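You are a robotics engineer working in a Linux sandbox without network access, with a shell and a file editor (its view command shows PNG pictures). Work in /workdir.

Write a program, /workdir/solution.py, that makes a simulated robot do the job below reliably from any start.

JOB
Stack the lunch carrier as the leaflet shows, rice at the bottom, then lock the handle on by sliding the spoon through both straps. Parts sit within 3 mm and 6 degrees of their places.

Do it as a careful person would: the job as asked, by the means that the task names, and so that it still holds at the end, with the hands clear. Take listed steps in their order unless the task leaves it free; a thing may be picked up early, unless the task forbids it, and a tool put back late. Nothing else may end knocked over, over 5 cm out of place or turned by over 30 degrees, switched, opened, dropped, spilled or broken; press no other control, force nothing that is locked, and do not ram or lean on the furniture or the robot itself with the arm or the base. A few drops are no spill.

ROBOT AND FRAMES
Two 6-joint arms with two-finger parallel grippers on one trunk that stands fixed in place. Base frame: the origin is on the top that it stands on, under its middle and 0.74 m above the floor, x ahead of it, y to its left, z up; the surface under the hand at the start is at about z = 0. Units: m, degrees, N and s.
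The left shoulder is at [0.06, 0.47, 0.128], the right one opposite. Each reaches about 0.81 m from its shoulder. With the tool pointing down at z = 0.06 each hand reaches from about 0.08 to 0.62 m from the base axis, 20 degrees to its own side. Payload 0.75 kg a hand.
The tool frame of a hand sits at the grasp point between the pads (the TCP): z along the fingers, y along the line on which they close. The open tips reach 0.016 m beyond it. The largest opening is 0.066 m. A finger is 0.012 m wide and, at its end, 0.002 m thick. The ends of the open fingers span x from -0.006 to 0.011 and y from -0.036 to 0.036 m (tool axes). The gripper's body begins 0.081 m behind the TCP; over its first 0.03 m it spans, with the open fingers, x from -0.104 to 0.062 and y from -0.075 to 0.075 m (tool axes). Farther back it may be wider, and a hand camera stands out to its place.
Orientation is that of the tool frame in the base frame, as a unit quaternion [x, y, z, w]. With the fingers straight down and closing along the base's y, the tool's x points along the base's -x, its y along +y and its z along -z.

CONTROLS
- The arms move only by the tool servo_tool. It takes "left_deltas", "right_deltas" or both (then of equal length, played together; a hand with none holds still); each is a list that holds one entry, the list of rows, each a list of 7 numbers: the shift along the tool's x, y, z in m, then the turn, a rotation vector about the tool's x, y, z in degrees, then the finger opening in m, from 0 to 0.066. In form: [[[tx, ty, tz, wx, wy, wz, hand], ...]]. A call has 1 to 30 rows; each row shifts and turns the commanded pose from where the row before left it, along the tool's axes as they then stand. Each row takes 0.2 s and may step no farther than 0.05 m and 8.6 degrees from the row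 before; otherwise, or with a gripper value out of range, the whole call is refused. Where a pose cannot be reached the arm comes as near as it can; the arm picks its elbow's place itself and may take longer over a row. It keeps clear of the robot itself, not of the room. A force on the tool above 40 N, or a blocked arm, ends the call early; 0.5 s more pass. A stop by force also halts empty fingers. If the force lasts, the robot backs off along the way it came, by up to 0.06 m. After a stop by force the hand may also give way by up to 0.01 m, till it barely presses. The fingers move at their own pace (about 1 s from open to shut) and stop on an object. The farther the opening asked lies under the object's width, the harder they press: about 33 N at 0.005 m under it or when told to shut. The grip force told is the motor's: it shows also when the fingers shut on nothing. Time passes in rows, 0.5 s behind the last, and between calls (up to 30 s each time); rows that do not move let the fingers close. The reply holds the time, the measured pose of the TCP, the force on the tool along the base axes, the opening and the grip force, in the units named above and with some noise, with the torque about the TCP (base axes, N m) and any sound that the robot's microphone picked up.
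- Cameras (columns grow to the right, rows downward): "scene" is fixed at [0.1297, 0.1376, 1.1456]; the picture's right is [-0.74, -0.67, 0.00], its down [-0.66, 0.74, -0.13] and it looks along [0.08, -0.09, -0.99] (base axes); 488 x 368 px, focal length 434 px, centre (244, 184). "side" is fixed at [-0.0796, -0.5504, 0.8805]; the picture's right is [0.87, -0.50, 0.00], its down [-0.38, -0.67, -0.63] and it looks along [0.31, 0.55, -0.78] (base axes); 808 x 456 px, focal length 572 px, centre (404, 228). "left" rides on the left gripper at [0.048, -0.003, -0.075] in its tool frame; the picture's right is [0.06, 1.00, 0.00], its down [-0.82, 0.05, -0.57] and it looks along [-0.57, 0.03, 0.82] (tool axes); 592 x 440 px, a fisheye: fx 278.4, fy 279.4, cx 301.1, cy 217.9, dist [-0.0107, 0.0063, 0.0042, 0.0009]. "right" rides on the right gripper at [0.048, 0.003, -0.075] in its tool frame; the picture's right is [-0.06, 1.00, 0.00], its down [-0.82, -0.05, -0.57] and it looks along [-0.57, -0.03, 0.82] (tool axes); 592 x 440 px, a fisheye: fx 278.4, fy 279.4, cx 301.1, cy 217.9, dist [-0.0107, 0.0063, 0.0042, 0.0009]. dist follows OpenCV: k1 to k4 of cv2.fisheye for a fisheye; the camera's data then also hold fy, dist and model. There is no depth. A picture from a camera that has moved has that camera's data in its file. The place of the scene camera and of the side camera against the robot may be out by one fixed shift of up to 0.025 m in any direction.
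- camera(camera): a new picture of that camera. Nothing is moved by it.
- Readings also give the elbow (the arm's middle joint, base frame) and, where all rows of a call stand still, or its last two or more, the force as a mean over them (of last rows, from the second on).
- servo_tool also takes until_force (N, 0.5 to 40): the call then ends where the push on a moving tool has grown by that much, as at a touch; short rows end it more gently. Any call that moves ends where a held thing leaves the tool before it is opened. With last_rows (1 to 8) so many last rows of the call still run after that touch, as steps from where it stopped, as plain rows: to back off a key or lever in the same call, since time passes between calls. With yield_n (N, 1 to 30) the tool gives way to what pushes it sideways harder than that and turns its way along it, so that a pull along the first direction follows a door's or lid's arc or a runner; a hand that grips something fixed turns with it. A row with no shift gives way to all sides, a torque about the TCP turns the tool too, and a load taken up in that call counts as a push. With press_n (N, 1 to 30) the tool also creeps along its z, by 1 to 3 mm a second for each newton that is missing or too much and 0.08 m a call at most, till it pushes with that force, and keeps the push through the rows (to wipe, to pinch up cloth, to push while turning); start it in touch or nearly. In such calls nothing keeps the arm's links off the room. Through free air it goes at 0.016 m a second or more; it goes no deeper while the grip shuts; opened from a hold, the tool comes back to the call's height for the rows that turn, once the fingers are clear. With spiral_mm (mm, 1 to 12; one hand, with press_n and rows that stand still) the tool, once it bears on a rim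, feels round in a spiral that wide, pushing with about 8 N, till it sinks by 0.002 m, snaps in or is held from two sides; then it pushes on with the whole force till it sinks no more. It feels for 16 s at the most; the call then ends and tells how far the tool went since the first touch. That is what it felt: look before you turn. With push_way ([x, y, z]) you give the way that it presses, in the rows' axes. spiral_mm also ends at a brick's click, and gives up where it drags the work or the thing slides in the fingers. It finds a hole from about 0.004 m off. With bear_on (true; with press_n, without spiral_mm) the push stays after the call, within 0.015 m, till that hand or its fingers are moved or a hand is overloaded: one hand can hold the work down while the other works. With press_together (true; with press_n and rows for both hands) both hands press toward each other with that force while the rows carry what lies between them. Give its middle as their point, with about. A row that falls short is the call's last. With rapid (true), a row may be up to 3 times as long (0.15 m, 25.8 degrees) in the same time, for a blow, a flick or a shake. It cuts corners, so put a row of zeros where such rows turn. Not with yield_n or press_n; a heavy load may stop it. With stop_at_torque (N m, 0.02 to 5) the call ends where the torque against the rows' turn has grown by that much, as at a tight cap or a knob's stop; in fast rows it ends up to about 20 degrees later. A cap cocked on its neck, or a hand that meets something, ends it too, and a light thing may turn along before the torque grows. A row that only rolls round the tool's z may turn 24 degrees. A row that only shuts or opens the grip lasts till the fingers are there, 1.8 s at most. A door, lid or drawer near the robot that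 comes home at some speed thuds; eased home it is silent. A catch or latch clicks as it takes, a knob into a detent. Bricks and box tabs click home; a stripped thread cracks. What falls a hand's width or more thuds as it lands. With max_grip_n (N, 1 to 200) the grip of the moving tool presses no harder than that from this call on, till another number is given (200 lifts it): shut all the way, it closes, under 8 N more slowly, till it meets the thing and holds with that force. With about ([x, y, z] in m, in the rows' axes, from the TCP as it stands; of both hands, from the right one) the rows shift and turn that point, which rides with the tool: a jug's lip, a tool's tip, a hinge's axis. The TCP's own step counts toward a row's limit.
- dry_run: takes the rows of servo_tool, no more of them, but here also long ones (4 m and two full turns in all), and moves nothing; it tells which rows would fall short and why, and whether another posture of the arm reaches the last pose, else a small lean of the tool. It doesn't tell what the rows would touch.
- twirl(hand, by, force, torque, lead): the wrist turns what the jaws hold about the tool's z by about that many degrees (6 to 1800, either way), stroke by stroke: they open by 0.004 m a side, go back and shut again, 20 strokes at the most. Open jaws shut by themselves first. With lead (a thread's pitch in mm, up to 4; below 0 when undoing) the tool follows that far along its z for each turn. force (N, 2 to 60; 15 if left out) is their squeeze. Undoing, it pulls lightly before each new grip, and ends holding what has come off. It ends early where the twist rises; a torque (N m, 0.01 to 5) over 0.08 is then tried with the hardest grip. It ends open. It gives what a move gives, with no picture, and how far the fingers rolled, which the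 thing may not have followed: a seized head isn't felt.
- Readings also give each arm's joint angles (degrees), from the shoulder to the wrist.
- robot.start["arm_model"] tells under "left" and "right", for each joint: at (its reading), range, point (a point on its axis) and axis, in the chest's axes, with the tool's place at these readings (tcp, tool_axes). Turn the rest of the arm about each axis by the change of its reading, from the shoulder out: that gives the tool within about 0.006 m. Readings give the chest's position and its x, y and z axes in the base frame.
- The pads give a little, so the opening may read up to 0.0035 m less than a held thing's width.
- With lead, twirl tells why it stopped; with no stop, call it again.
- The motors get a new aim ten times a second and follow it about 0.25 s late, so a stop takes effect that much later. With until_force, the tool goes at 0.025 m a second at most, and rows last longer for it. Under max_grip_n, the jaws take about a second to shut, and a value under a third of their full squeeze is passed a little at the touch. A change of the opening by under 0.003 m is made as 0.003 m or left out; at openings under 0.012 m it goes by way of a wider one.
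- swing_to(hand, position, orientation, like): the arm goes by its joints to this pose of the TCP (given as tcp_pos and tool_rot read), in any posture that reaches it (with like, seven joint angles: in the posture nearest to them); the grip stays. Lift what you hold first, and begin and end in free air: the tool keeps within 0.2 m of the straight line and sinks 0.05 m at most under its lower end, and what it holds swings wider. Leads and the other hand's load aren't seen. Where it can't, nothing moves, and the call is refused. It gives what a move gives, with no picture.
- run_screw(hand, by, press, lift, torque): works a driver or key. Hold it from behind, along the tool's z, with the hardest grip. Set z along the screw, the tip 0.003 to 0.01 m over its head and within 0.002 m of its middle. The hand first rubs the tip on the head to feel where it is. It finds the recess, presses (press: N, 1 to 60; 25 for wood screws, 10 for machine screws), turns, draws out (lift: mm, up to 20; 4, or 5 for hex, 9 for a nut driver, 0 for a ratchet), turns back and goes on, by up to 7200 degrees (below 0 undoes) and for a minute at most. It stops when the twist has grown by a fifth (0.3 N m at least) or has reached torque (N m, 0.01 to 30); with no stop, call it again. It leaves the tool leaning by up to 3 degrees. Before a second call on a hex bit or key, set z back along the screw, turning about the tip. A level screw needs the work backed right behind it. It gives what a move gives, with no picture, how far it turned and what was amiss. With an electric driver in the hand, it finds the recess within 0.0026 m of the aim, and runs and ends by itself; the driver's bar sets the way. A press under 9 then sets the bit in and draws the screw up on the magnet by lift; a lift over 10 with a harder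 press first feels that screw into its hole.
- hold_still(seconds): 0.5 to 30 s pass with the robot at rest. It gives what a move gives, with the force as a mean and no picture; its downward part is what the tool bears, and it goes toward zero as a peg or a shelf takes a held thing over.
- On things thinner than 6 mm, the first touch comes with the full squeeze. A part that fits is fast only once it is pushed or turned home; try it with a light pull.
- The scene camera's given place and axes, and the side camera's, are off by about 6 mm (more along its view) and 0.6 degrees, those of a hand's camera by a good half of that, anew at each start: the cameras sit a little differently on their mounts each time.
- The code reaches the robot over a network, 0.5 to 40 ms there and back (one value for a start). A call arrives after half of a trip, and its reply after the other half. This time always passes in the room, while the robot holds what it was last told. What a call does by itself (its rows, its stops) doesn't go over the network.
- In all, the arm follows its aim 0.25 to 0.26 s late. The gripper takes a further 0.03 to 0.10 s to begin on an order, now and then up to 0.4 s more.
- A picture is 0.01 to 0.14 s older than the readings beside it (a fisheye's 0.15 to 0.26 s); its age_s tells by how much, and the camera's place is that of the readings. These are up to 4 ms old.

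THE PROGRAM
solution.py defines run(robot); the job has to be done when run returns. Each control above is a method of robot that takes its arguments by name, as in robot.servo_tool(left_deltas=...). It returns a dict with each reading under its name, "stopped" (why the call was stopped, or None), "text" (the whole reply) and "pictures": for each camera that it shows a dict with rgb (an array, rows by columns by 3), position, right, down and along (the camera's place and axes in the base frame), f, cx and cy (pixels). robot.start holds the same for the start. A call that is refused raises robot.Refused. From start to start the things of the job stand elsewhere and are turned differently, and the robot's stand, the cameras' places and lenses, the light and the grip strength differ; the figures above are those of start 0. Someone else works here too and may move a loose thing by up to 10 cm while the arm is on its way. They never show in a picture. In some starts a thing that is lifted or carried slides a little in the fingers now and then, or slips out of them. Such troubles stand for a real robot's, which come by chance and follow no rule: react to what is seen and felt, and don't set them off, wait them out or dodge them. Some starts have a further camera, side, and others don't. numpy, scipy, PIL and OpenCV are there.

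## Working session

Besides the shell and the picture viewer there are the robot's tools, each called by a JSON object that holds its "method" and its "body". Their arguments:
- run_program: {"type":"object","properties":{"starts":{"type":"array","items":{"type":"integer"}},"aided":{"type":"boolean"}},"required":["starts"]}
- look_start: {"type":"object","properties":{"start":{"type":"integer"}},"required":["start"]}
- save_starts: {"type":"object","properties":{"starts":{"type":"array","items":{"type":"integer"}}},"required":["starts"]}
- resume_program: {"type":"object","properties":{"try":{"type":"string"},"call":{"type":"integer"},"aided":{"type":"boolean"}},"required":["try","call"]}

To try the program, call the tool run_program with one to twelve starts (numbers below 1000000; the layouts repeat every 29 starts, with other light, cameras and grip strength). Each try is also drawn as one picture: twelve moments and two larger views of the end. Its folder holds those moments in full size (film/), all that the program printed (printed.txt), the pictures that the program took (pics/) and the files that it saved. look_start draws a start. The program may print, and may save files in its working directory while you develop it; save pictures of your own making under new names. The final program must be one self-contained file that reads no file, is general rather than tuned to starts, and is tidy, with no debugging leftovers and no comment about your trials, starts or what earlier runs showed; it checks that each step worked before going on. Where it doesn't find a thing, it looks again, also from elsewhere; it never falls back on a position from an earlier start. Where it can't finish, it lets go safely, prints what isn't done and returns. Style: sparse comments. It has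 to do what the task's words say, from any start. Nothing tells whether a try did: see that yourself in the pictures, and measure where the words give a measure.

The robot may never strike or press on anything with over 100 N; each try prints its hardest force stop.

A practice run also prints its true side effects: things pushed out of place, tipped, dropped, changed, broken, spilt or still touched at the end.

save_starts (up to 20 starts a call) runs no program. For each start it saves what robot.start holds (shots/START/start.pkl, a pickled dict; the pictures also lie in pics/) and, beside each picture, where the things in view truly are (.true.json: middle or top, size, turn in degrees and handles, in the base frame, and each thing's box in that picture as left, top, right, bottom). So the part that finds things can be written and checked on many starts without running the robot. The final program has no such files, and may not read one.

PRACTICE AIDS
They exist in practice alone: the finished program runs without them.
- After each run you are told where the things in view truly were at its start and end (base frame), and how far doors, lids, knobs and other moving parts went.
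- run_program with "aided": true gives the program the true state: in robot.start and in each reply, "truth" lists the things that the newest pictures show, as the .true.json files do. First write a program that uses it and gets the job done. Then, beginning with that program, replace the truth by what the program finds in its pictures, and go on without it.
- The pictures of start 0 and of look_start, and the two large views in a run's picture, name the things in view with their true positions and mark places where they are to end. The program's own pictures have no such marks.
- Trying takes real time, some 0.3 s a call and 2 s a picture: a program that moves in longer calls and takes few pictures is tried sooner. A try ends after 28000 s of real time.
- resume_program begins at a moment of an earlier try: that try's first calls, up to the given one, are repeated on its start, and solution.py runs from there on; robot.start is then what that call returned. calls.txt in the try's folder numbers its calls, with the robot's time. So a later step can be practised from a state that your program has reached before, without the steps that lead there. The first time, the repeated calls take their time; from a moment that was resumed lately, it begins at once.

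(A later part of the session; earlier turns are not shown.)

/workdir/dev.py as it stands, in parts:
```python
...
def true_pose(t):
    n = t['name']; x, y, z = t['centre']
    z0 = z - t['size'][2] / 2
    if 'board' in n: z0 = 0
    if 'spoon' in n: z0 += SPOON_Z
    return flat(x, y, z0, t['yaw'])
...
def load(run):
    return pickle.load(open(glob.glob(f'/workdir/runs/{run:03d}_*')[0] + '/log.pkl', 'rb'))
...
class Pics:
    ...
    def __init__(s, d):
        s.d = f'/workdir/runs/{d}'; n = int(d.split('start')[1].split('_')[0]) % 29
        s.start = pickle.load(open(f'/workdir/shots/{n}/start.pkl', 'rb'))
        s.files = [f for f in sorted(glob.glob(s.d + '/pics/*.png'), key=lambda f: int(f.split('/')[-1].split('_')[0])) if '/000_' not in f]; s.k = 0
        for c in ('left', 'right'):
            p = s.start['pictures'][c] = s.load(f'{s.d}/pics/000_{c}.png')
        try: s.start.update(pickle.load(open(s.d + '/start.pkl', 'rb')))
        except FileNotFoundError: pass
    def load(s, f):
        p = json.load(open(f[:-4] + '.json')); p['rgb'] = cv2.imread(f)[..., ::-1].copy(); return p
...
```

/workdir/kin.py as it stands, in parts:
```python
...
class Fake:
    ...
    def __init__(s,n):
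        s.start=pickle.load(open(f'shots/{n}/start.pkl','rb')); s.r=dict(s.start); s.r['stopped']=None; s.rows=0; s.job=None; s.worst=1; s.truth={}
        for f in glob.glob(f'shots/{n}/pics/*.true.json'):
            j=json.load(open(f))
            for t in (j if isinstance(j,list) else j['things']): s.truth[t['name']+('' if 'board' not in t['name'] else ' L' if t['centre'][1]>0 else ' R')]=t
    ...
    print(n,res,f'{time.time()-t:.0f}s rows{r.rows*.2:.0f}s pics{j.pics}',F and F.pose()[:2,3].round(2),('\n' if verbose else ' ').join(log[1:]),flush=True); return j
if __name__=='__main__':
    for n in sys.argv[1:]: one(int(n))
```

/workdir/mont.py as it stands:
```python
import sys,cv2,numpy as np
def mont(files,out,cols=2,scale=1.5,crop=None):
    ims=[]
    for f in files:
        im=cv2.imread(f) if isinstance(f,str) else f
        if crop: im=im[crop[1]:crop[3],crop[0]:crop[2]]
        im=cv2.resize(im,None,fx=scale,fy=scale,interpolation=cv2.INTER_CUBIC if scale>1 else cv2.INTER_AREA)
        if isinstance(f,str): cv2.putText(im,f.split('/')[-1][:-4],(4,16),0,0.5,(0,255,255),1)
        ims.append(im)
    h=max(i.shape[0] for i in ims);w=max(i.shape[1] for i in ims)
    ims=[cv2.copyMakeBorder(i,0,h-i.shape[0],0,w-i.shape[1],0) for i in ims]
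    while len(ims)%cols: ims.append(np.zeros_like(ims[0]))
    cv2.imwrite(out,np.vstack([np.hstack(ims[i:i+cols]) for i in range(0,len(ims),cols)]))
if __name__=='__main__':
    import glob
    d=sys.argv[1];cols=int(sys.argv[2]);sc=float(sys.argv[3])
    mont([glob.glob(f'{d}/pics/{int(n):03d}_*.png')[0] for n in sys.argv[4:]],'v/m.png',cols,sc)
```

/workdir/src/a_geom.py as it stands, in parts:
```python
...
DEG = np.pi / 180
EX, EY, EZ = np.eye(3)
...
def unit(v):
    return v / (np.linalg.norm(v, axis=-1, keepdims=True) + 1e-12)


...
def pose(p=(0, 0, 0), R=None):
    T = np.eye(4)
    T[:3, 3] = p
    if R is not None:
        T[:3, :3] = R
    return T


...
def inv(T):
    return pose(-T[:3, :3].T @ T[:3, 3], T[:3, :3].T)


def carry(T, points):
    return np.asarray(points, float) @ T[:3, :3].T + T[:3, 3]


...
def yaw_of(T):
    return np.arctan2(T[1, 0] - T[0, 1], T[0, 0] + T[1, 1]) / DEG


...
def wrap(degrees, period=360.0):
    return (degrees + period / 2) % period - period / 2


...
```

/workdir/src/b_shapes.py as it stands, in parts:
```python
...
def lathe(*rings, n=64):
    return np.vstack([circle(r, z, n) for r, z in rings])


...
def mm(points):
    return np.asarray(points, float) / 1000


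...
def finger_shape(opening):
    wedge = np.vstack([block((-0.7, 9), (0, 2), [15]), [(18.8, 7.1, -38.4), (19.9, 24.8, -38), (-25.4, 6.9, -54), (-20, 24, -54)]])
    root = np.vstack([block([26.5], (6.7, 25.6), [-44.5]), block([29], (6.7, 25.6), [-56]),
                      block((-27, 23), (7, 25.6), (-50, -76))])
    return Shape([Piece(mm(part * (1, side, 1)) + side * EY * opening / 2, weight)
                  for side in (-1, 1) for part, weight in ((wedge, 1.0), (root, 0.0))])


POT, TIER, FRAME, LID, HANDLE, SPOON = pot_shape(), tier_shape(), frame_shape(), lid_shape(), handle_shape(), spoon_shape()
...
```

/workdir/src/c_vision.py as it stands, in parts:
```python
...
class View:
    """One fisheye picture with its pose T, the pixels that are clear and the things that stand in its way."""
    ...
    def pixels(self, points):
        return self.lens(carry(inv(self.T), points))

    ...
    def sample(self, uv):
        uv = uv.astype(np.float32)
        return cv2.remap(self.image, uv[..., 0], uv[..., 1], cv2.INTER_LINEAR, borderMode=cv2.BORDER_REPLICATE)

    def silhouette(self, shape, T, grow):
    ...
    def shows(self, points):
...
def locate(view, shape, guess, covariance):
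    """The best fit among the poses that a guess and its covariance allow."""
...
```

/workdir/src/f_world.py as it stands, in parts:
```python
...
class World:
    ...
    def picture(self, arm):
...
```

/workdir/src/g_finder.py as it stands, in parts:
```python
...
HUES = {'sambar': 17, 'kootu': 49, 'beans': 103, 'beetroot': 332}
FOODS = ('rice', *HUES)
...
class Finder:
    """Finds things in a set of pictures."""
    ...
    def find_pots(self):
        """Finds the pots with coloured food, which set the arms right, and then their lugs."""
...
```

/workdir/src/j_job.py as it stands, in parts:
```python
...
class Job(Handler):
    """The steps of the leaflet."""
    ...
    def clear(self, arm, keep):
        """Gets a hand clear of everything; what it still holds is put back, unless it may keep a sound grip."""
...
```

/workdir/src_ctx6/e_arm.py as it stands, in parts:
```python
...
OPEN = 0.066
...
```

{"method": "run_program", "body": {"starts": [2900,2901,2902,2903,2904,2905,2906,2907,2908,2909]}}

```text
start 2900: the program ran to its end; ended at 230 s after 119 calls; force stops 0; side effects: none; picture: runs/021_start2900/film.png
truly, at the start (base frame, m): carrier frame middle [0.329, 0.071, 0.124], turned 164.0 degrees; rice tier middle [0.426, 0.239, 0.031], turned 81.0 degrees; sambar tier middle [0.259, -0.103, 0.031], turned -88.0 degrees; kootu tier middle [0.222, 0.424, 0.031], turned -69.0 degrees; beans tier middle [0.23, 0.256, 0.031], turned -76.0 degrees; beetroot tier middle [0.488, 0.444, 0.03], turned -153.0 degrees; carrier lid middle [0.235, -0.318, 0.02], turned 113.0 degrees; carrier handle middle [0.372, -0.109, 0.037], turned -88.0 degrees; locking spoon middle [0.444, -0.214, 0.019], turned -88.0 degrees; lunch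 carrier leaflet middle [0.641, 0.128, 0.133], turned -91.0 degrees; draining board middle [0.334, -0.18, 0.01], turned -88.0 degrees; draining board middle [0.347, 0.343, 0.004], turned -90.0 degrees; draining board middle [0.35, -0.38, -0.176], turned -90.0 degrees
truly, at the end (base frame, m): carrier frame middle [0.251, 0.024, 0.128], turned -106.0 degrees; rice tier middle [0.251, 0.019, 0.033], turned -106.0 degrees; sambar tier middle [0.259, -0.106, 0.031], turned -85.0 degrees; kootu tier middle [0.222, 0.424, 0.031], turned -69.0 degrees; beans tier middle [0.23, 0.256, 0.031], turned -76.0 degrees; beetroot tier middle [0.488, 0.444, 0.03], turned -153.0 degrees; carrier lid middle [0.235, -0.318, 0.02], turned 113.0 degrees; carrier handle middle [0.372, -0.109, 0.037], turned -88.0 degrees; locking spoon middle [0.444, -0.214, 0.019], turned -88.0 degrees; draining board middle [0.347, 0.343, 0.004], turned -90.0 degrees; draining board middle [0.335, -0.181, 0.01], turned -88.0 degrees; draining board middle [0.35, -0.38, -0.176], turned -90.0 degrees; lunch carrier leaflet middle [0.641, 0.128, 0.133], turned -91.0 degrees
the rice is caught on its way in
the rice is caught on its way in
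a pose is out of the left arm's reach
a pose is out of the left arm's reach
a pose is out of the left arm's reach
a pose is out of the left arm's reach
a pose is out of the left arm's reach
a pose is out of the left arm's reach
a pose is out of the left arm's reach
a pose is out of the left arm's reach
a pose is out of the left arm's reach
not in place: rice, sambar, kootu, beans, beetroot, lid, handle, spoon

start 2901: the program ran to its end; ended at 746 s after 453 calls; force stops 0; side effects: none; picture: runs/021_start2901/film.png
truly, at the start (base frame, m): carrier frame middle [0.296, 0.074, 0.124], turned 157.0 degrees; rice tier middle [0.355, 0.255, 0.031], turned -165.0 degrees; sambar tier middle [0.23, -0.107, 0.031], turned -89.0 degrees; kootu tier middle [0.243, 0.488, 0.031], turned 79.0 degrees; beans tier middle [0.189, 0.288, 0.028], turned 175.0 degrees; beetroot tier middle [0.472, 0.495, 0.031], turned 99.0 degrees; carrier lid middle [0.26, -0.338, 0.02], turned -12.0 degrees; carrier handle middle [0.385, -0.115, 0.037], turned -90.0 degrees; locking spoon middle [0.453, -0.223, 0.019], turned -90.0 degrees; draining board middle [0.345, -0.185, 0.01], turned -90.0 degrees; lunch carrier leaflet middle [0.62, 0.086, 0.133], turned -94.0 degrees; draining board middle [0.345, 0.345, 0.004], turned -90.0 degrees
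truly, at the end (base frame, m): carrier frame middle [0.274, 0.034, 0.124], turned -113.0 degrees; rice tier middle [0.274, 0.034, 0.027], turned -113.0 degrees; sambar tier middle [0.275, 0.033, 0.067], turned -113.0 degrees; kootu tier middle [0.274, 0.033, 0.107], turned -113.0 degrees; beans tier middle [0.274, 0.035, 0.147], turned -112.0 degrees; beetroot tier middle [0.274, 0.034, 0.187], turned -113.0 degrees; carrier lid middle [0.275, 0.035, 0.216], turned -80.0 degrees; carrier handle middle [0.275, 0.035, 0.258], turned -113.0 degrees; locking spoon middle [0.265, 0.014, 0.231], turned -114.0 degrees; draining board middle [0.345, 0.345, 0.004], turned -90.0 degrees; draining board middle [0.345, -0.185, 0.01], turned -90.0 degrees; lunch carrier leaflet middle [0.62, 0.086, 0.133], turned -94.0 degrees
the carrier is stacked and locked

start 2902: the program ran to its end; ended at 780 s after 446 calls; force stops 0; side effects: none; picture: runs/021_start2902/film.png
truly, at the start (base frame, m): carrier frame middle [0.282, 0.072, 0.124], turned 173.0 degrees; rice tier middle [0.438, 0.265, 0.031], turned 130.0 degrees; sambar tier middle [0.231, -0.116, 0.031], turned 155.0 degrees; kootu tier middle [0.269, 0.443, 0.031], turned 14.0 degrees; beans tier middle [0.228, 0.24, 0.031], turned 41.0 degrees; beetroot tier middle [0.467, 0.451, 0.031], turned 49.0 degrees; carrier lid middle [0.316, -0.344, 0.02], turned -31.0 degrees; carrier handle middle [0.374, -0.117, 0.037], turned -84.0 degrees; locking spoon middle [0.452, -0.218, 0.019], turned -84.0 degrees; draining board middle [0.341, -0.191, 0.01], turned -84.0 degrees; lunch carrier leaflet middle [0.63, 0.08, 0.133], turned -90.0 degrees; draining board middle [0.345, 0.345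, 0.004], turned -90.0 degrees
truly, at the end (base frame, m): carrier frame middle [0.283, 0.04, 0.124], turned -113.0 degrees; rice tier middle [0.283, 0.039, 0.027], turned -113.0 degrees; sambar tier middle [0.284, 0.038, 0.067], turned -113.0 degrees; kootu tier middle [0.283, 0.038, 0.107], turned -113.0 degrees; beans tier middle [0.282, 0.038, 0.147], turned 67.0 degrees; beetroot tier middle [0.283, 0.038, 0.187], turned -113.0 degrees; carrier lid middle [0.283, 0.038, 0.216], turned -52.0 degrees; carrier handle middle [0.283, 0.04, 0.258], turned -113.0 degrees; locking spoon middle [0.273, 0.017, 0.231], turned -113.0 degrees; draining board middle [0.345, 0.345, 0.004], turned -90.0 degrees; draining board middle [0.341, -0.191, 0.01], turned -84.0 degrees; lunch carrier leaflet middle [0.63, 0.08, 0.133], turned -90.0 degrees
the beetroot does not sit in its place
the carrier is stacked and locked

start 2903: the program ran to its end; ended at 738 s after 468 calls; force stops 0; side effects: none; picture: runs/021_start2903/film.png
truly, at the start (base frame, m): carrier frame middle [0.363, 0.097, 0.124], turned 17.0 degrees; rice tier middle [0.431, 0.297, 0.031], turned -21.0 degrees; sambar tier middle [0.229, -0.087, 0.031], turned 71.0 degrees; kootu tier middle [0.258, 0.46, 0.031], turned 83.0 degrees; beans tier middle [0.212, 0.302, 0.031], turned -6.0 degrees; beetroot tier middle [0.431, 0.506, 0.031], turned -179.0 degrees; carrier lid middle [0.338, -0.346, 0.019], turned -74.0 degrees; carrier handle middle [0.385, -0.115, 0.037], turned -90.0 degrees; locking spoon middle [0.453, -0.222, 0.019], turned -90.0 degrees; draining board middle [0.345, -0.185, 0.01], turned -90.0 degrees; lunch carrier leaflet middle [0.63, 0.039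, 0.133], turned -92.0 degrees; draining board middle [0.345, 0.368, 0.004], turned -97.0 degrees
truly, at the end (base frame, m): carrier frame middle [0.278, 0.04, 0.124], turned 67.0 degrees; rice tier middle [0.279, 0.039, 0.027], turned -113.0 degrees; sambar tier middle [0.279, 0.04, 0.067], turned 67.0 degrees; kootu tier middle [0.28, 0.04, 0.107], turned -113.0 degrees; beans tier middle [0.279, 0.04, 0.147], turned -113.0 degrees; beetroot tier middle [0.279, 0.04, 0.187], turned 67.0 degrees; carrier lid middle [0.279, 0.041, 0.216], turned 173.0 degrees; carrier handle middle [0.279, 0.04, 0.258], turned -113.0 degrees; locking spoon middle [0.27, 0.019, 0.231], turned -113.0 degrees; draining board middle [0.345, 0.368, 0.004], turned -97.0 degrees; draining board middle [0.345, -0.185, 0.01], turned -90.0 degrees; lunch carrier leaflet middle [0.63, 0.039, 0.133], turned -92.0 degrees
the handle does not go home
the carrier is stacked and locked

start 2904: the program ran to its end; ended at 190 s after 56 calls; force stops 0; side effects: none; picture: runs/021_start2904/film.png
truly, at the start (base frame, m): carrier frame middle [0.31, 0.08, 0.124], turned -90.0 degrees; rice tier middle [0.434, 0.255, 0.031], turned 81.0 degrees; sambar tier middle [0.207, -0.084, 0.03], turned -35.0 degrees; kootu tier middle [0.223, 0.485, 0.031], turned -108.0 degrees; beans tier middle [0.278, 0.294, 0.031], turned -99.0 degrees; beetroot tier middle [0.438, 0.469, 0.031], turned 107.0 degrees; carrier lid middle [0.314, -0.297, 0.02], turned 35.0 degrees; carrier handle middle [0.385, -0.115, 0.037], turned -90.0 degrees; locking spoon middle [0.453, -0.223, 0.019], turned -90.0 degrees; lunch carrier leaflet middle [0.627, 0.074, 0.133], turned -93.0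 degrees; draining board middle [0.345, -0.185, 0.01], turned -90.0 degrees; draining board middle [0.332, 0.354, 0.004], turned -90.0 degrees
truly, at the end (base frame, m): carrier frame middle [0.31, 0.08, 0.124], turned -90.0 degrees; rice tier middle [0.434, 0.255, 0.031], turned 81.0 degrees; sambar tier middle [0.207, -0.084, 0.03], turned -35.0 degrees; kootu tier middle [0.223, 0.485, 0.031], turned -108.0 degrees; beans tier middle [0.278, 0.294, 0.031], turned -99.0 degrees; beetroot tier middle [0.438, 0.469, 0.031], turned 107.0 degrees; carrier lid middle [0.314, -0.297, 0.02], turned 35.0 degrees; carrier handle middle [0.385, -0.115, 0.037], turned -90.0 degrees; locking spoon middle [0.453, -0.223, 0.019], turned -90.0 degrees; draining board middle [0.332, 0.354, 0.004], turned -90.0 degrees; draining board middle [0.345, -0.185, 0.01], turned -90.0 degrees; lunch carrier leaflet middle [0.627, 0.074, 0.133], turned -93.0 degrees
not found: beetroot
not in place: rice, sambar, kootu, beans, beetroot, lid, handle, spoon

start 2905: the program ran to its end; ended at 773 s after 464 calls; force stops 0; side effects: none; picture: runs/021_start2905/film.png
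truly, at the start (base frame, m): carrier frame middle [0.31, 0.08, 0.124], turned -90.0 degrees; rice tier middle [0.449, 0.18, 0.029], turned 174.0 degrees; sambar tier middle [0.273, -0.105, 0.031], turned -90.0 degrees; kootu tier middle [0.23, 0.513, 0.029], turned 109.0 degrees; beans tier middle [0.267, 0.235, 0.031], turned -75.0 degrees; beetroot tier middle [0.49, 0.478, 0.029], turned -161.0 degrees; carrier lid middle [0.248, -0.265, 0.02], turned -152.0 degrees; carrier handle middle [0.385, -0.115, 0.037], turned -90.0 degrees; locking spoon middle [0.453, -0.223, 0.019], turned -90.0 degrees; draining board middle [0.345, -0.185, 0.01], turned -90.0 degrees; draining board middle [0.345, 0.345, 0.004], turned -90.0 degrees; lunch carrier leaflet middle [0.642, 0.077, 0.133], turned -90.0 degrees
truly, at the end (base frame, m): carrier frame middle [0.284, 0.041, 0.124], turned -114.0 degrees; rice tier middle [0.284, 0.04, 0.027], turned -113.0 degrees; sambar tier middle [0.285, 0.04, 0.067], turned 67.0 degrees; kootu tier middle [0.285, 0.04, 0.107], turned -114.0 degrees; beans tier middle [0.284, 0.04, 0.147], turned 66.0 degrees; beetroot tier middle [0.284, 0.04, 0.187], turned -114.0 degrees; carrier lid middle [0.285, 0.041, 0.216], turned 108.0 degrees; carrier handle middle [0.285, 0.041, 0.258], turned -114.0 degrees; locking spoon middle [0.274, 0.019, 0.231], turned -114.0 degrees; draining board middle [0.345, 0.345, 0.004], turned -90.0 degrees; draining board middle [0.345, -0.185, 0.01], turned -90.0 degrees; lunch carrier leaflet middle [0.642, 0.077, 0.133], turned -90.0 degrees
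the beans is not where it was
the carrier is stacked and locked

start 2906: the program ran to its end; ended at 906 s after 581 calls; force stops 0; side effects: none; picture: runs/021_start2906/film.png
truly, at the start (base frame, m): carrier frame middle [0.31, 0.08, 0.124], turned -90.0 degrees; rice tier middle [0.421, 0.28, 0.031], turned -97.0 degrees; sambar tier middle [0.232, -0.139, 0.031], turned -172.0 degrees; kootu tier middle [0.239, 0.486, 0.031], turned 148.0 degrees; beans tier middle [0.287, 0.284, 0.031], turned 70.0 degrees; beetroot tier middle [0.45, 0.462, 0.031], turned 19.0 degrees; carrier lid middle [0.322, -0.334, 0.02], turned 78.0 degrees; carrier handle middle [0.417, -0.051, 0.037], turned -177.0 degrees; locking spoon middle [0.456, -0.234, 0.019], turned -89.0 degrees; draining board middle [0.347, -0.199, 0.01], turned -89.0 degrees; lunch carrier leaflet middle [0.636, 0.146, 0.133], turned -88.0 degrees; draining board middle [0.359, 0.368, 0.004], turned -97.0 degrees
truly, at the end (base frame, m): carrier frame middle [0.28, 0.041, 0.124], turned -113.0 degrees; rice tier middle [0.281, 0.04, 0.027], turned 68.0 degrees; sambar tier middle [0.281, 0.04, 0.067], turned 67.0 degrees; kootu tier middle [0.28, 0.04, 0.107], turned -113.0 degrees; beans tier middle [0.281, 0.04, 0.147], turned -113.0 degrees; beetroot tier middle [0.28, 0.041, 0.187], turned -113.0 degrees; carrier lid middle [0.279, 0.041, 0.216], turned -124.0 degrees; carrier handle middle [0.28, 0.041, 0.258], turned -113.0 degrees; locking spoon middle [0.271, 0.02, 0.231], turned -113.0 degrees; draining board middle [0.359, 0.368, 0.004], turned -97.0 degrees; draining board middle [0.347, -0.199, 0.01], turned -89.0 degrees; lunch carrier leaflet middle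 [0.636, 0.146, 0.133], turned -88.0 degrees
the rice is not where it was
the carrier is stacked and locked

start 2907: the program ran to its end; ended at 754 s after 431 calls; force stops 0; side effects: none; picture: runs/021_start2907/film.png
truly, at the start (base frame, m): carrier frame middle [0.273, 0.081, 0.124], turned 169.0 degrees; rice tier middle [0.433, 0.205, 0.031], turned -77.0 degrees; sambar tier middle [0.229, -0.119, 0.031], turned 93.0 degrees; kootu tier middle [0.273, 0.425, 0.031], turned -90.0 degrees; beans tier middle [0.197, 0.245, 0.029], turned -46.0 degrees; beetroot tier middle [0.426, 0.499, 0.031], turned 149.0 degrees; carrier lid middle [0.332, -0.298, 0.02], turned 145.0 degrees; carrier handle middle [0.372, -0.115, 0.037], turned -85.0 degrees; locking spoon middle [0.449, -0.217, 0.019], turned -85.0 degrees; draining board middle [0.338, -0.188, 0.01], turned -85.0 degrees; draining board middle [0.345, 0.345, 0.004], turned -90.0 degrees; lunch carrier leaflet middle [0.633, 0.1, 0.133], turned -89.0 degrees
truly, at the end (base frame, m): carrier frame middle [0.283, 0.045, 0.124], turned -113.0 degrees; rice tier middle [0.283, 0.044, 0.027], turned -113.0 degrees; sambar tier middle [0.283, 0.044, 0.067], turned -114.0 degrees; kootu tier middle [0.284, 0.044, 0.107], turned 66.0 degrees; beans tier middle [0.283, 0.043, 0.147], turned -114.0 degrees; beetroot tier middle [0.283, 0.045, 0.187], turned -114.0 degrees; carrier lid middle [0.283, 0.044, 0.216], turned -72.0 degrees; carrier handle middle [0.283, 0.045, 0.258], turned -113.0 degrees; locking spoon middle [0.273, 0.024, 0.231], turned -113.0 degrees; draining board middle [0.345, 0.345, 0.004], turned -90.0 degrees; draining board middle [0.338, -0.188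, 0.01], turned -85.0 degrees; lunch carrier leaflet middle [0.633, 0.1, 0.133], turned -89.0 degrees
the carrier is stacked and locked

start 2908: the program ran to its end; ended at 790 s after 483 calls; force stops 0; side effects: none; picture: runs/021_start2908/film.png
truly, at the start (base frame, m): carrier frame middle [0.323, 0.075, 0.124], turned 84.0 degrees; rice tier middle [0.427, 0.243, 0.031], turned 27.0 degrees; sambar tier middle [0.239, -0.097, 0.031], turned -11.0 degrees; kootu tier middle [0.256, 0.48, 0.031], turned -150.0 degrees; beans tier middle [0.216, 0.279, 0.031], turned -173.0 degrees; beetroot tier middle [0.48, 0.42, 0.03], turned 117.0 degrees; carrier lid middle [0.246, -0.256, 0.02], turned 126.0 degrees; carrier handle middle [0.385, -0.115, 0.037], turned -90.0 degrees; locking spoon middle [0.453, -0.223, 0.019], turned -90.0 degrees; draining board middle [0.345, -0.185, 0.01], turned -90.0 degrees; draining board middle [0.338, 0.345, 0.004], turned -90.0 degrees; lunch carrier leaflet middle [0.633, 0.083, 0.133], turned -91.0 degrees
truly, at the end (base frame, m): carrier frame middle [0.281, 0.043, 0.124], turned 66.0 degrees; rice tier middle [0.282, 0.042, 0.027], turned -114.0 degrees; sambar tier middle [0.281, 0.042, 0.067], turned -114.0 degrees; kootu tier middle [0.282, 0.041, 0.107], turned -114.0 degrees; beans tier middle [0.281, 0.042, 0.147], turned 67.0 degrees; beetroot tier middle [0.281, 0.042, 0.187], turned 67.0 degrees; carrier lid middle [0.282, 0.042, 0.216], turned 25.0 degrees; carrier handle middle [0.28, 0.042, 0.258], turned -113.0 degrees; locking spoon middle [0.272, 0.022, 0.231], turned -113.0 degrees; draining board middle [0.338, 0.345, 0.004], turned -90.0 degrees; draining board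 middle [0.345, -0.185, 0.01], turned -90.0 degrees; lunch carrier leaflet middle [0.633, 0.083, 0.133], turned -91.0 degrees
the carrier is stacked and locked

start 2909: the program ran to its end; ended at 824 s after 511 calls; force stops 0; side effects: none; picture: runs/021_start2909/film.png
truly, at the start (base frame, m): carrier frame middle [0.31, 0.08, 0.124], turned -90.0 degrees; rice tier middle [0.435, 0.257, 0.031], turned -94.0 degrees; sambar tier middle [0.223, -0.063, 0.031], turned -176.0 degrees; kootu tier middle [0.239, 0.461, 0.031], turned -38.0 degrees; beans tier middle [0.295, 0.228, 0.031], turned -5.0 degrees; beetroot tier middle [0.416, 0.457, 0.031], turned 61.0 degrees; carrier lid middle [0.262, -0.318, 0.02], turned -87.0 degrees; carrier handle middle [0.385, -0.115, 0.037], turned -90.0 degrees; locking spoon middle [0.453, -0.223, 0.019], turned -90.0 degrees; draining board middle [0.368, 0.341, 0.004], turned -94.0 degrees; lunch carrier leaflet middle [0.636, 0.099, 0.133], turned -91.0 degrees; draining board middle [0.345, -0.185, 0.01], turned -90.0 degrees
truly, at the end (base frame, m): carrier frame middle [0.281, 0.049, 0.124], turned -113.0 degrees; rice tier middle [0.282, 0.048, 0.027], turned 67.0 degrees; sambar tier middle [0.281, 0.047, 0.067], turned -113.0 degrees; kootu tier middle [0.281, 0.047, 0.107], turned 67.0 degrees; beans tier middle [0.281, 0.047, 0.147], turned 67.0 degrees; beetroot tier middle [0.28, 0.048, 0.187], turned 67.0 degrees; carrier lid middle [0.28, 0.049, 0.216], turned 117.0 degrees; carrier handle middle [0.281, 0.049, 0.258], turned -113.0 degrees; locking spoon middle [0.272, 0.028, 0.231], turned -113.0 degrees; draining board middle [0.368, 0.341, 0.004], turned -94.0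 degrees; draining board middle [0.345, -0.185, 0.01], turned -90.0 degrees; lunch carrier leaflet middle [0.636, 0.099, 0.133], turned -91.0 degrees
the carrier is stacked and locked
```

```bash
cd /workdir && sed -n '50,125p' runs/021_start2900/calls.txt | awk '{printf "%s:%s:%s ", $1,$2,substr($4,1,1)}'; echo; ls runs/021_start2900/pics | grep png | tr '\n' ' '; echo; ls runs/021_start2904/pics | grep png | tr '\n' ' '
```

```text
50:123.9:s 51:125.6:s 52:127.1:s 53:129.4:s 54:129.4:c 55:133.7:s 56:133.7:c 57:141.6:s 58:148.1:s 59:149.0:s 60:150.3:s 61:150.3:c 62:150.4:c 63:152.3:s 64:153.4:s 65:153.4:c 66:153.5:c 67:158.3:s 68:158.3:c 69:158.4:c 70:159.9:s 71:162.0:s 72:162.0:c 73:163.2:s 74:165.1:s 75:165.1:c 76:167.2:s 77:167.2:c 78:169.2:s 79:170.5:s 80:170.5:c 81:170.5:c 82:172.2:s 83:173.5:s 84:174.6:s 85:175.7:s 86:176.8:s 87:177.9:s 88:177.9:c 89:178.0:c 90:179.8:s 91:179.8:c 92:179.8:c 93:184.7:s 94:184.8:c 95:184.8:c 96:186.3:s 97:188.4:s 98:188.4:c 99:189.6:s 100:191.2:s 101:191.2:c 102:193.9:s 103:193.9:c 104:195.5:s 105:196.4:s 106:197.3:s 107:198.2:s 108:199.1:s 109:200.0:s 110:200.9:s 111:201.9:s 112:202.8:s 113:203.5:s 114:210.1:s 115:216.0:s 116:217.9:s 117:220.0:s 118:223.4:s 119:229.8:s 
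000_left.png 000_right.png 000_scene.png 000_side.png 007_left.png 010_left.png 012_left.png 015_left.png 017_right.png 020_right.png 022_right.png 025_right.png 028_left.png 034_left.png 037_left.png 051_left.png 053_left.png 059_left.png 062_left.png 068_left.png 071_right.png 078_left.png 079_right.png 082_left.png 083_right.png 086_left.png 087_right.png 090_left.png 093_right.png 096_right.png 099_left.png 100_right.png 108_left.png 109_right.png 111_left.png 112_right.png 114_left.png 115_right.png 119_left.png 122_right.png 124_right.png 
000_left.png 000_right.png 000_scene.png 000_side.png 007_left.png 010_left.png 013_left.png 015_left.png 018_right.png 020_right.png 023_right.png 025_right.png 028_left.png 031_left.png 033_right.png 036_right.png 039_left.png 042_left.png 044_right.png 047_right.png 050_left.png 052_left.png 058_right.png 060_right.png 063_left.png 065_left.png 067_right.png 069_right.png 
```

View /workdir/runs/021_start2900/film.png

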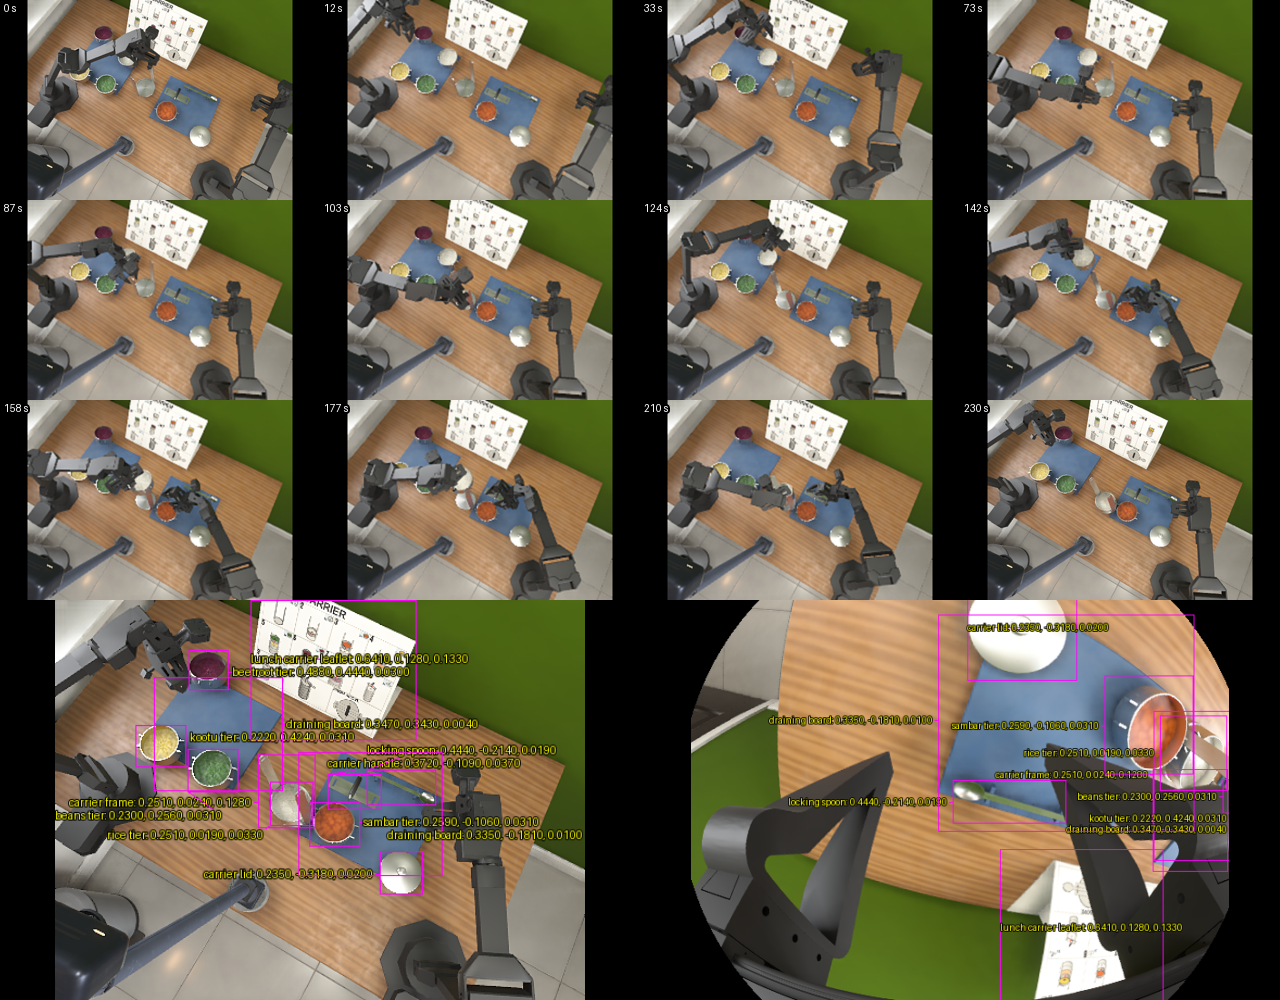

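```bash
cd /workdir && python mont.py runs/021_start2900 3 0.8 82 83 86 87 90 111 112 114 115
```

```text
(no output)
```

View /workdir/v/m.png

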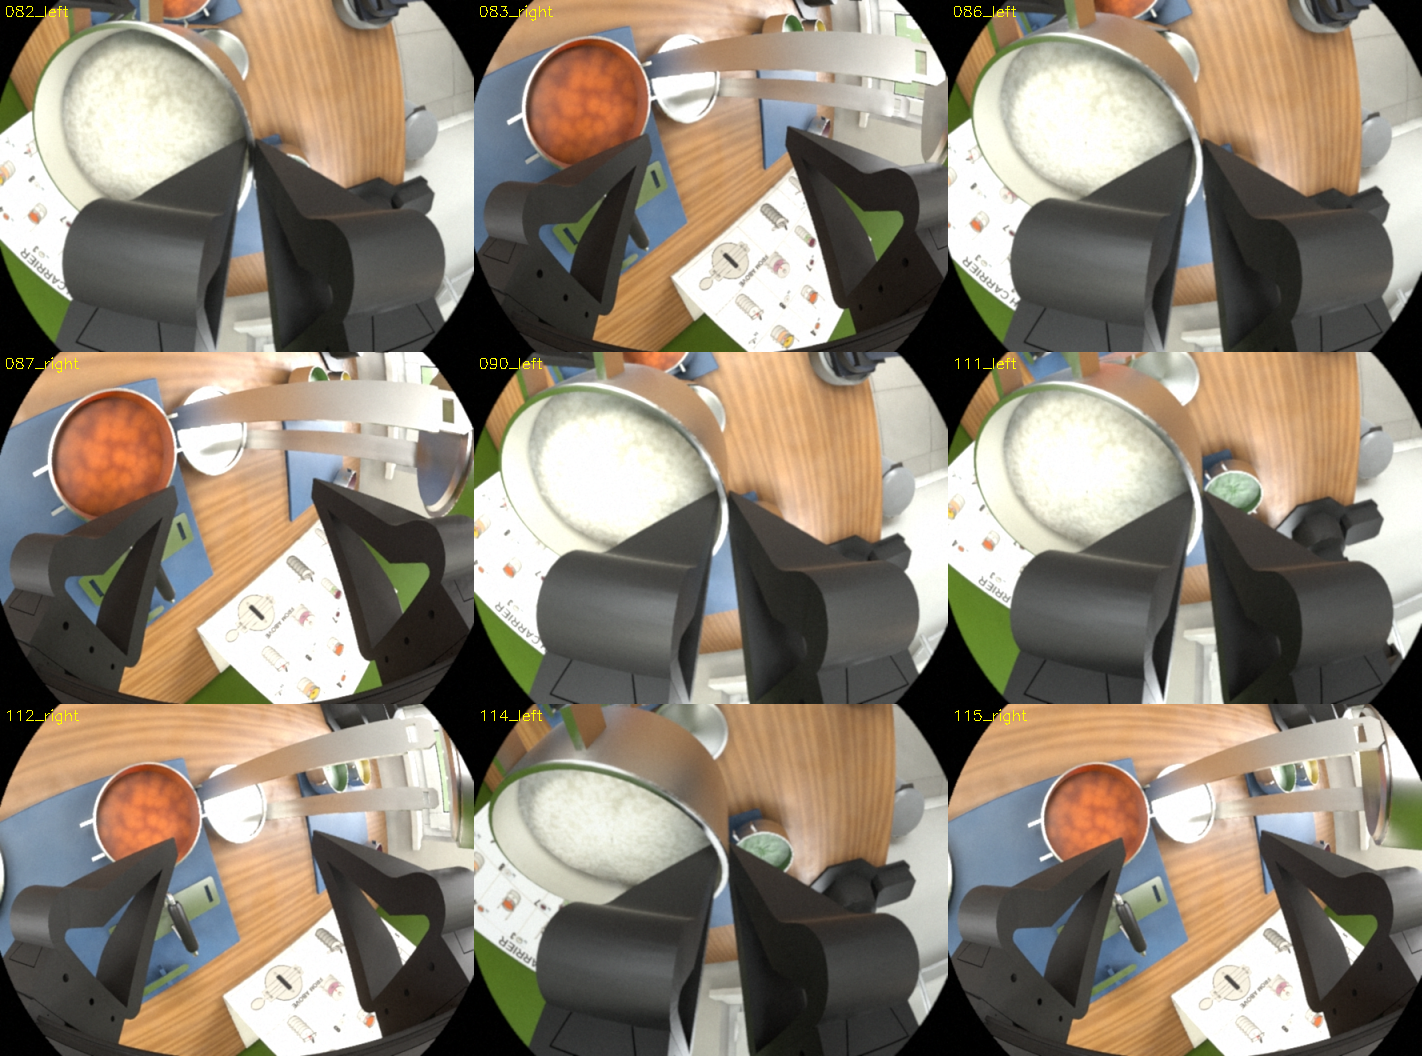

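```bash
cd /workdir && python mont.py runs/021_start2904 3 0.7 7 10 13 15 28 31
```

```text
(no output)
```

View /workdir/v/m.png

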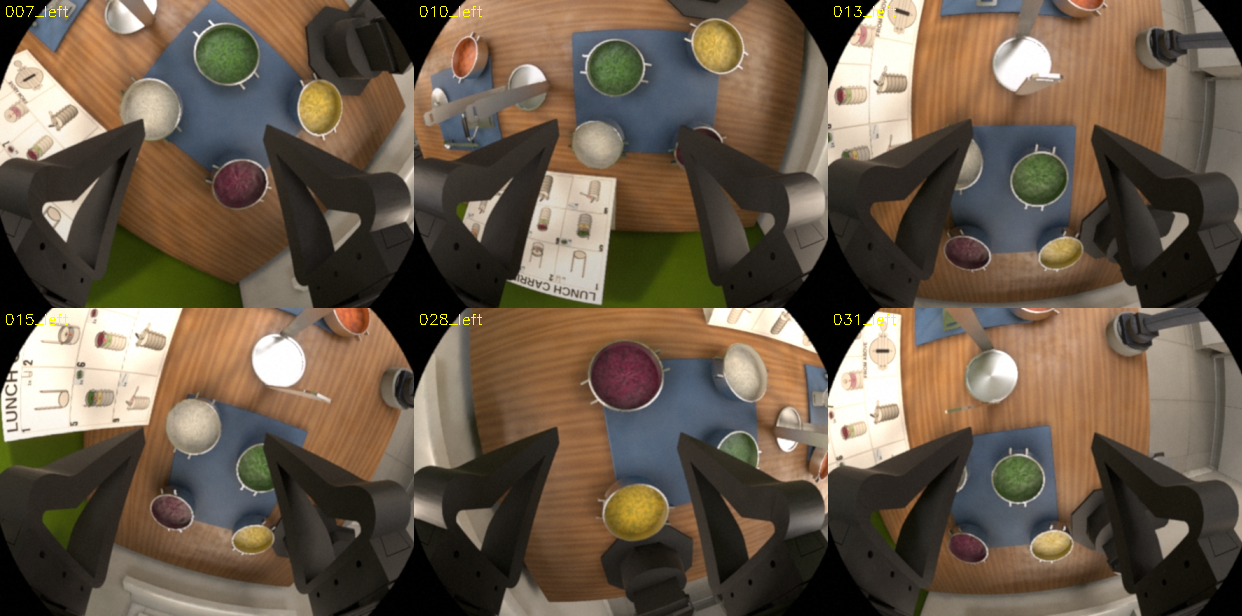

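{"method": "save_starts", "body": {"starts": [2900,2904]}}

```text
shots/2900: start.pkl, pics/000_scene.true.json, pics/000_right.true.json, pics/000_left.true.json, pics/000_side.true.json
shots/2904: start.pkl, pics/000_scene.true.json, pics/000_right.true.json, pics/000_left.true.json, pics/000_side.true.json
```

```bash
cd /workdir && cat runs/021_start2904/pics/007_left.json; ls runs/020_start101/pics | head -20
```

```text
{"position": [0.3553, 0.3132, 0.3758], "right": [-0.5963, 0.8021, -0.0325], "down": [0.7738, 0.585, 0.2428], "along": [0.2137, 0.1197, -0.9695], "f": 278.4, "cx": 301.1, "cy": 217.9, "fy": 279.4, "dist": [-0.0107, 0.0063, 0.0042, 0.0009], "model": "fisheye", "age_s": 0.17}000_left.json
000_left.png
000_right.json
000_right.png
000_scene.json
000_scene.png
000_side.json
000_side.png
007_left.json
007_left.png
010_left.json
010_left.png
012_left.json
012_left.png
015_left.json
015_left.png
017_right.json
017_right.png
020_right.json
020_right.png
```

```bash
cd /workdir && cat > sv.py <<'EOF'
"""replay the survey of a run from its pictures"""
from dev import *
import dev, os
def pic(f):
    p=json.load(open(f[:-3]+'json')); p['rgb']=cv2.imread(f)[...,::-1]; return p
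BASE=pickle.load(open('shots/0/start.pkl','rb'))
class Pics:
    def __init__(s,d):
        s.files=sorted(f for f in glob.glob(f'runs/{d}/pics/*.png') if '/000_' not in f); n=int(d.split('start')[1])
        s.start=pickle.load(open(f'shots/{n}/start.pkl','rb')); s.truth={}
        for f in glob.glob(f'shots/{n}/pics/*.true.json'):
            j=json.load(open(f))
            for t in (j if isinstance(j,list) else j['things']): s.truth[t['name']]=t
    def camera(s,camera):
        s.f=s.files.pop(0); return {'pictures':{camera:pic(s.f)}}
def world(d):
    j=Job(Pics(d))
    for a in j.arms: a.asked=OPEN
    return j
def nextview(j):
    v=j.picture(j.left if 'left' in j.robot.files[0] else j.right); v.f_=j.robot.f.split('/')[-1][:5]; return v
def loud(*a):
    if a[0]=='see':
        v,t,f=a[1:]
        if t.name!='fingers' and f.extent>=25: print(f"  {getattr(v,'f_','')} {t.name} s{f.share:.2f} e{f.extent:.0f} u{f.surprise:.0f} d{np.linalg.norm(f.shift[:3])*1000:.1f} at {f.T[:3,3].round(3)}")
    else: print(*a)
def report(j):
    s=''
    for t in j.things:
        u=[x for k,x in j.robot.truth.items() if t.name in k and 'board' not in k and 'spice' not in k]
        if u: s+=f" {t.name[:4]} {np.linalg.norm(t.pose()[:2,3]-u[0]['centre'][:2])*1000:.0f}"+(f"/{abs(wrap(yaw_of(t.pose())-u[0]['yaw'],t.shape.period)):.0f}" if t.shape.period else '')
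    return s
if __name__=='__main__':
    dev.note=loud; j=world(sys.argv[1]); F=Finder(j,[nextview(j) for _ in range(8)]); F.find_pots(); print(report(j))
EOF
export OMP_NUM_THREADS=1 OPENBLAS_NUM_THREADS=1; python sv.py 021_start2904
```

```text
  007_l beans s0.73 e150 u3 d11.2 at [0.266 0.275 0.018]
  010_l beans s0.68 e126 u3 d6.0 at [0.272 0.292 0.01 ]
  010_l kootu s0.61 e139 u0 d12.1 at [0.226 0.498 0.008]
  013_l kootu s0.55 e109 u3 d11.6 at [0.238 0.498 0.005]
  013_l beans s0.58 e151 u1 d1.6 at [0.279 0.3   0.009]
  013_l sambar s0.58 e106 u2 d4.0 at [0.436 0.476 0.004]
  015_l kootu s0.55 e102 u1 d3.0 at [0.22  0.494 0.009]
  015_l sambar s0.55 e110 u0 d0.5 at [0.437 0.479 0.006]
  015_l beans s0.51 e74 u0 d0.2 at [0.279 0.301 0.009]
  018_r beans s0.50 e86 u1 d10.1 at [0.269 0.302 0.009]
  018_r kootu s0.66 e47 u5 d8.5 at [0.228 0.495 0.014]
  007_l beans s0.67 e214 u1 d1.0 at [0.275 0.299 0.007]
  010_l beans s0.68 e184 u1 d1.3 at [0.277 0.299 0.007]
  013_l beans s0.54 e214 u1 d1.4 at [0.277 0.299 0.007]
  015_l beans s0.47 e94 u1 d1.3 at [0.274 0.298 0.007]
  018_r beans s0.46 e114 u0 d1.7 at [0.275 0.299 0.006]
  007_l kootu s0.50 e196 u0 d1.1 at [0.221 0.491 0.009]
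  010_l kootu s0.58 e196 u0 d0.7 at [0.223 0.491 0.008]
  013_l kootu s0.48 e155 u0 d0.9 at [0.223 0.491 0.007]
  015_l kootu s0.48 e148 u0 d1.5 at [0.221 0.491 0.008]
  018_r kootu s0.57 e68 u0 d1.6 at [0.222 0.492 0.009]
  007_l sambar s0.46 e203 u2 d2.9 at [0.437 0.47  0.006]
  010_l sambar s0.38 e99 u0 d0.3 at [0.438 0.472 0.007]
  013_l sambar s0.51 e144 u0 d0.7 at [0.438 0.472 0.007]
  015_l sambar s0.46 e155 u0 d0.8 at [0.437 0.472 0.007]
 bean 4/0 koot 6/1 samb 602/40
```

```bash
cd /workdir && cat > t37.py <<'EOF'
from sv import *
R={}
for d in sorted(glob.glob('runs/01[3-9]_*')+glob.glob('runs/02*_*')):
    n=int(d.split('start')[1])%29; truth={}
    for f in glob.glob(f'shots/{n}/pics/*.true.json'):
        j=json.load(open(f))
        for t in (j if isinstance(j,list) else j['things']): truth[t['name']]=t
    for f in sorted(f for f in glob.glob(f'{d}/pics/*.png') if '/000_' not in f)[:8]:
        p=pic(f); v=View(p); side='left' if 'left' in f else 'right'
        b=View(BASE['pictures'][side]); M=inv(pose(BASE[side+'_tcp_pos'],Rotation.from_quat(BASE[side+'_tool_rot']).as_matrix()))@b.T
        v.clear[v.silhouette(finger_shape(OPEN),v.T@inv(M),16)]=0
        for food in FOODS:
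            T=true_pose(truth[food+' tier']); P=carry(T, mm(lathe((8, 30), (16, 30), (24, 30), (30, 30), n=16)))
            st=unit(v.T[:3,3]-T[:3,3]-.03*EZ)[2]
            if st<.55 or v.shows(P).mean()<.95: continue
            fit=locate(v,POT,T,np.diag(np.r_[.012,.012,.004,2*DEG,2*DEG,1*DEG]**2))
            if fit.share<.45: continue
            P=carry(fit.T, mm(lathe((8, 30), (16, 30), (24, 30), (30, 30), n=16)))
            c=np.median(v.sample(v.pixels(P)[None])[0],0); R.setdefault(food,[]).append((st,*cv2.cvtColor(c[None,None],cv2.COLOR_RGB2HSV)[0,0]))
pickle.dump(R,open('/tmp/hue.pkl','wb'))
for k,v in R.items():
    v=np.array(v)
    for lo,hi in ((.55,.65),(.65,.75),(.75,.85),(.85,1)):
        w=v[(v[:,0]>lo)&(v[:,0]<=hi)]
        if len(w): print(k,lo,len(w),'hue',np.percentile(HUES.get(k,40)+wrap(w[:,1]-HUES.get(k,40)),[0,5,50,95,100]).round(),'sat',np.percentile(w[:,2],[0,5,50,95,100]).round(2),'val',np.percentile(w[:,3],[0,50,100]).round())
EOF
export OMP_NUM_THREADS=1 OPENBLAS_NUM_THREADS=1; time python t37.py
```

```text
rice 0.55 2 hue [34. 35. 42. 49. 50.] sat [0.06 0.06 0.07 0.08 0.08] val [248. 250. 252.]
rice 0.65 4 hue [33. 33. 35. 40. 40.] sat [0.02 0.03 0.13 0.13 0.14] val [161. 223. 253.]
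rice 0.75 3 hue [ 56.  59.  85. 127. 132.] sat [0.02 0.03 0.07 0.07 0.07] val [223. 246. 254.]
rice 0.85 65 hue [ 31.  35.  49.  88. 119.] sat [0.   0.02 0.1  0.18 0.2 ] val [187. 230. 255.]
kootu 0.65 11 hue [42. 43. 47. 51. 52.] sat [0.35 0.35 0.48 0.58 0.58] val [186. 233. 254.]
kootu 0.75 24 hue [42. 43. 48. 52. 52.] sat [0.29 0.3  0.5  0.61 0.65] val [173. 218. 244.]
kootu 0.85 46 hue [42. 43. 48. 52. 58.] sat [0.33 0.37 0.59 0.67 0.7 ] val [157. 216. 254.]
sambar 0.55 8 hue [17. 17. 19. 22. 23.] sat [0.32 0.35 0.54 0.67 0.69] val [202. 221. 252.]
sambar 0.65 9 hue [17. 17. 18. 20. 20.] sat [0.51 0.52 0.57 0.66 0.67] val [188. 220. 247.]
sambar 0.75 3 hue [17. 17. 19. 20. 20.] sat [0.63 0.64 0.66 0.69 0.69] val [192. 219. 224.]
sambar 0.85 64 hue [14. 15. 19. 20. 22.] sat [0.3  0.41 0.65 0.75 0.78] val [125. 211. 255.]
beans 0.55 18 hue [ 59.  65.  89. 103. 116.] sat [0.05 0.14 0.23 0.36 0.38] val [117. 166. 240.]
beans 0.65 1 hue [92. 92. 92. 92. 92.] sat [0.3 0.3 0.3 0.3 0.3] val [159. 159. 159.]
beans 0.75 2 hue [95. 95. 95. 95. 95.] sat [0.31 0.31 0.33 0.34 0.34] val [152. 164. 175.]
beans 0.85 73 hue [ 85.  86.  96. 110. 126.] sat [0.15 0.24 0.42 0.52 0.55] val [ 90. 141. 192.]
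beetroot 0.65 14 hue [337. 338. 345. 354. 359.] sat [0.2  0.24 0.41 0.56 0.59] val [ 66.  85. 132.]
beetroot 0.75 18 hue [329. 335. 346. 357. 361.] sat [0.25 0.25 0.38 0.57 0.58] val [ 61.  96. 137.]
beetroot 0.85 22 hue [330. 331. 341. 347. 348.] sat [0.25 0.29 0.49 0.62 0.63] val [ 63.  98. 160.]
real	0m41.409s
user	0m41.665s
sys	0m1.928s
```

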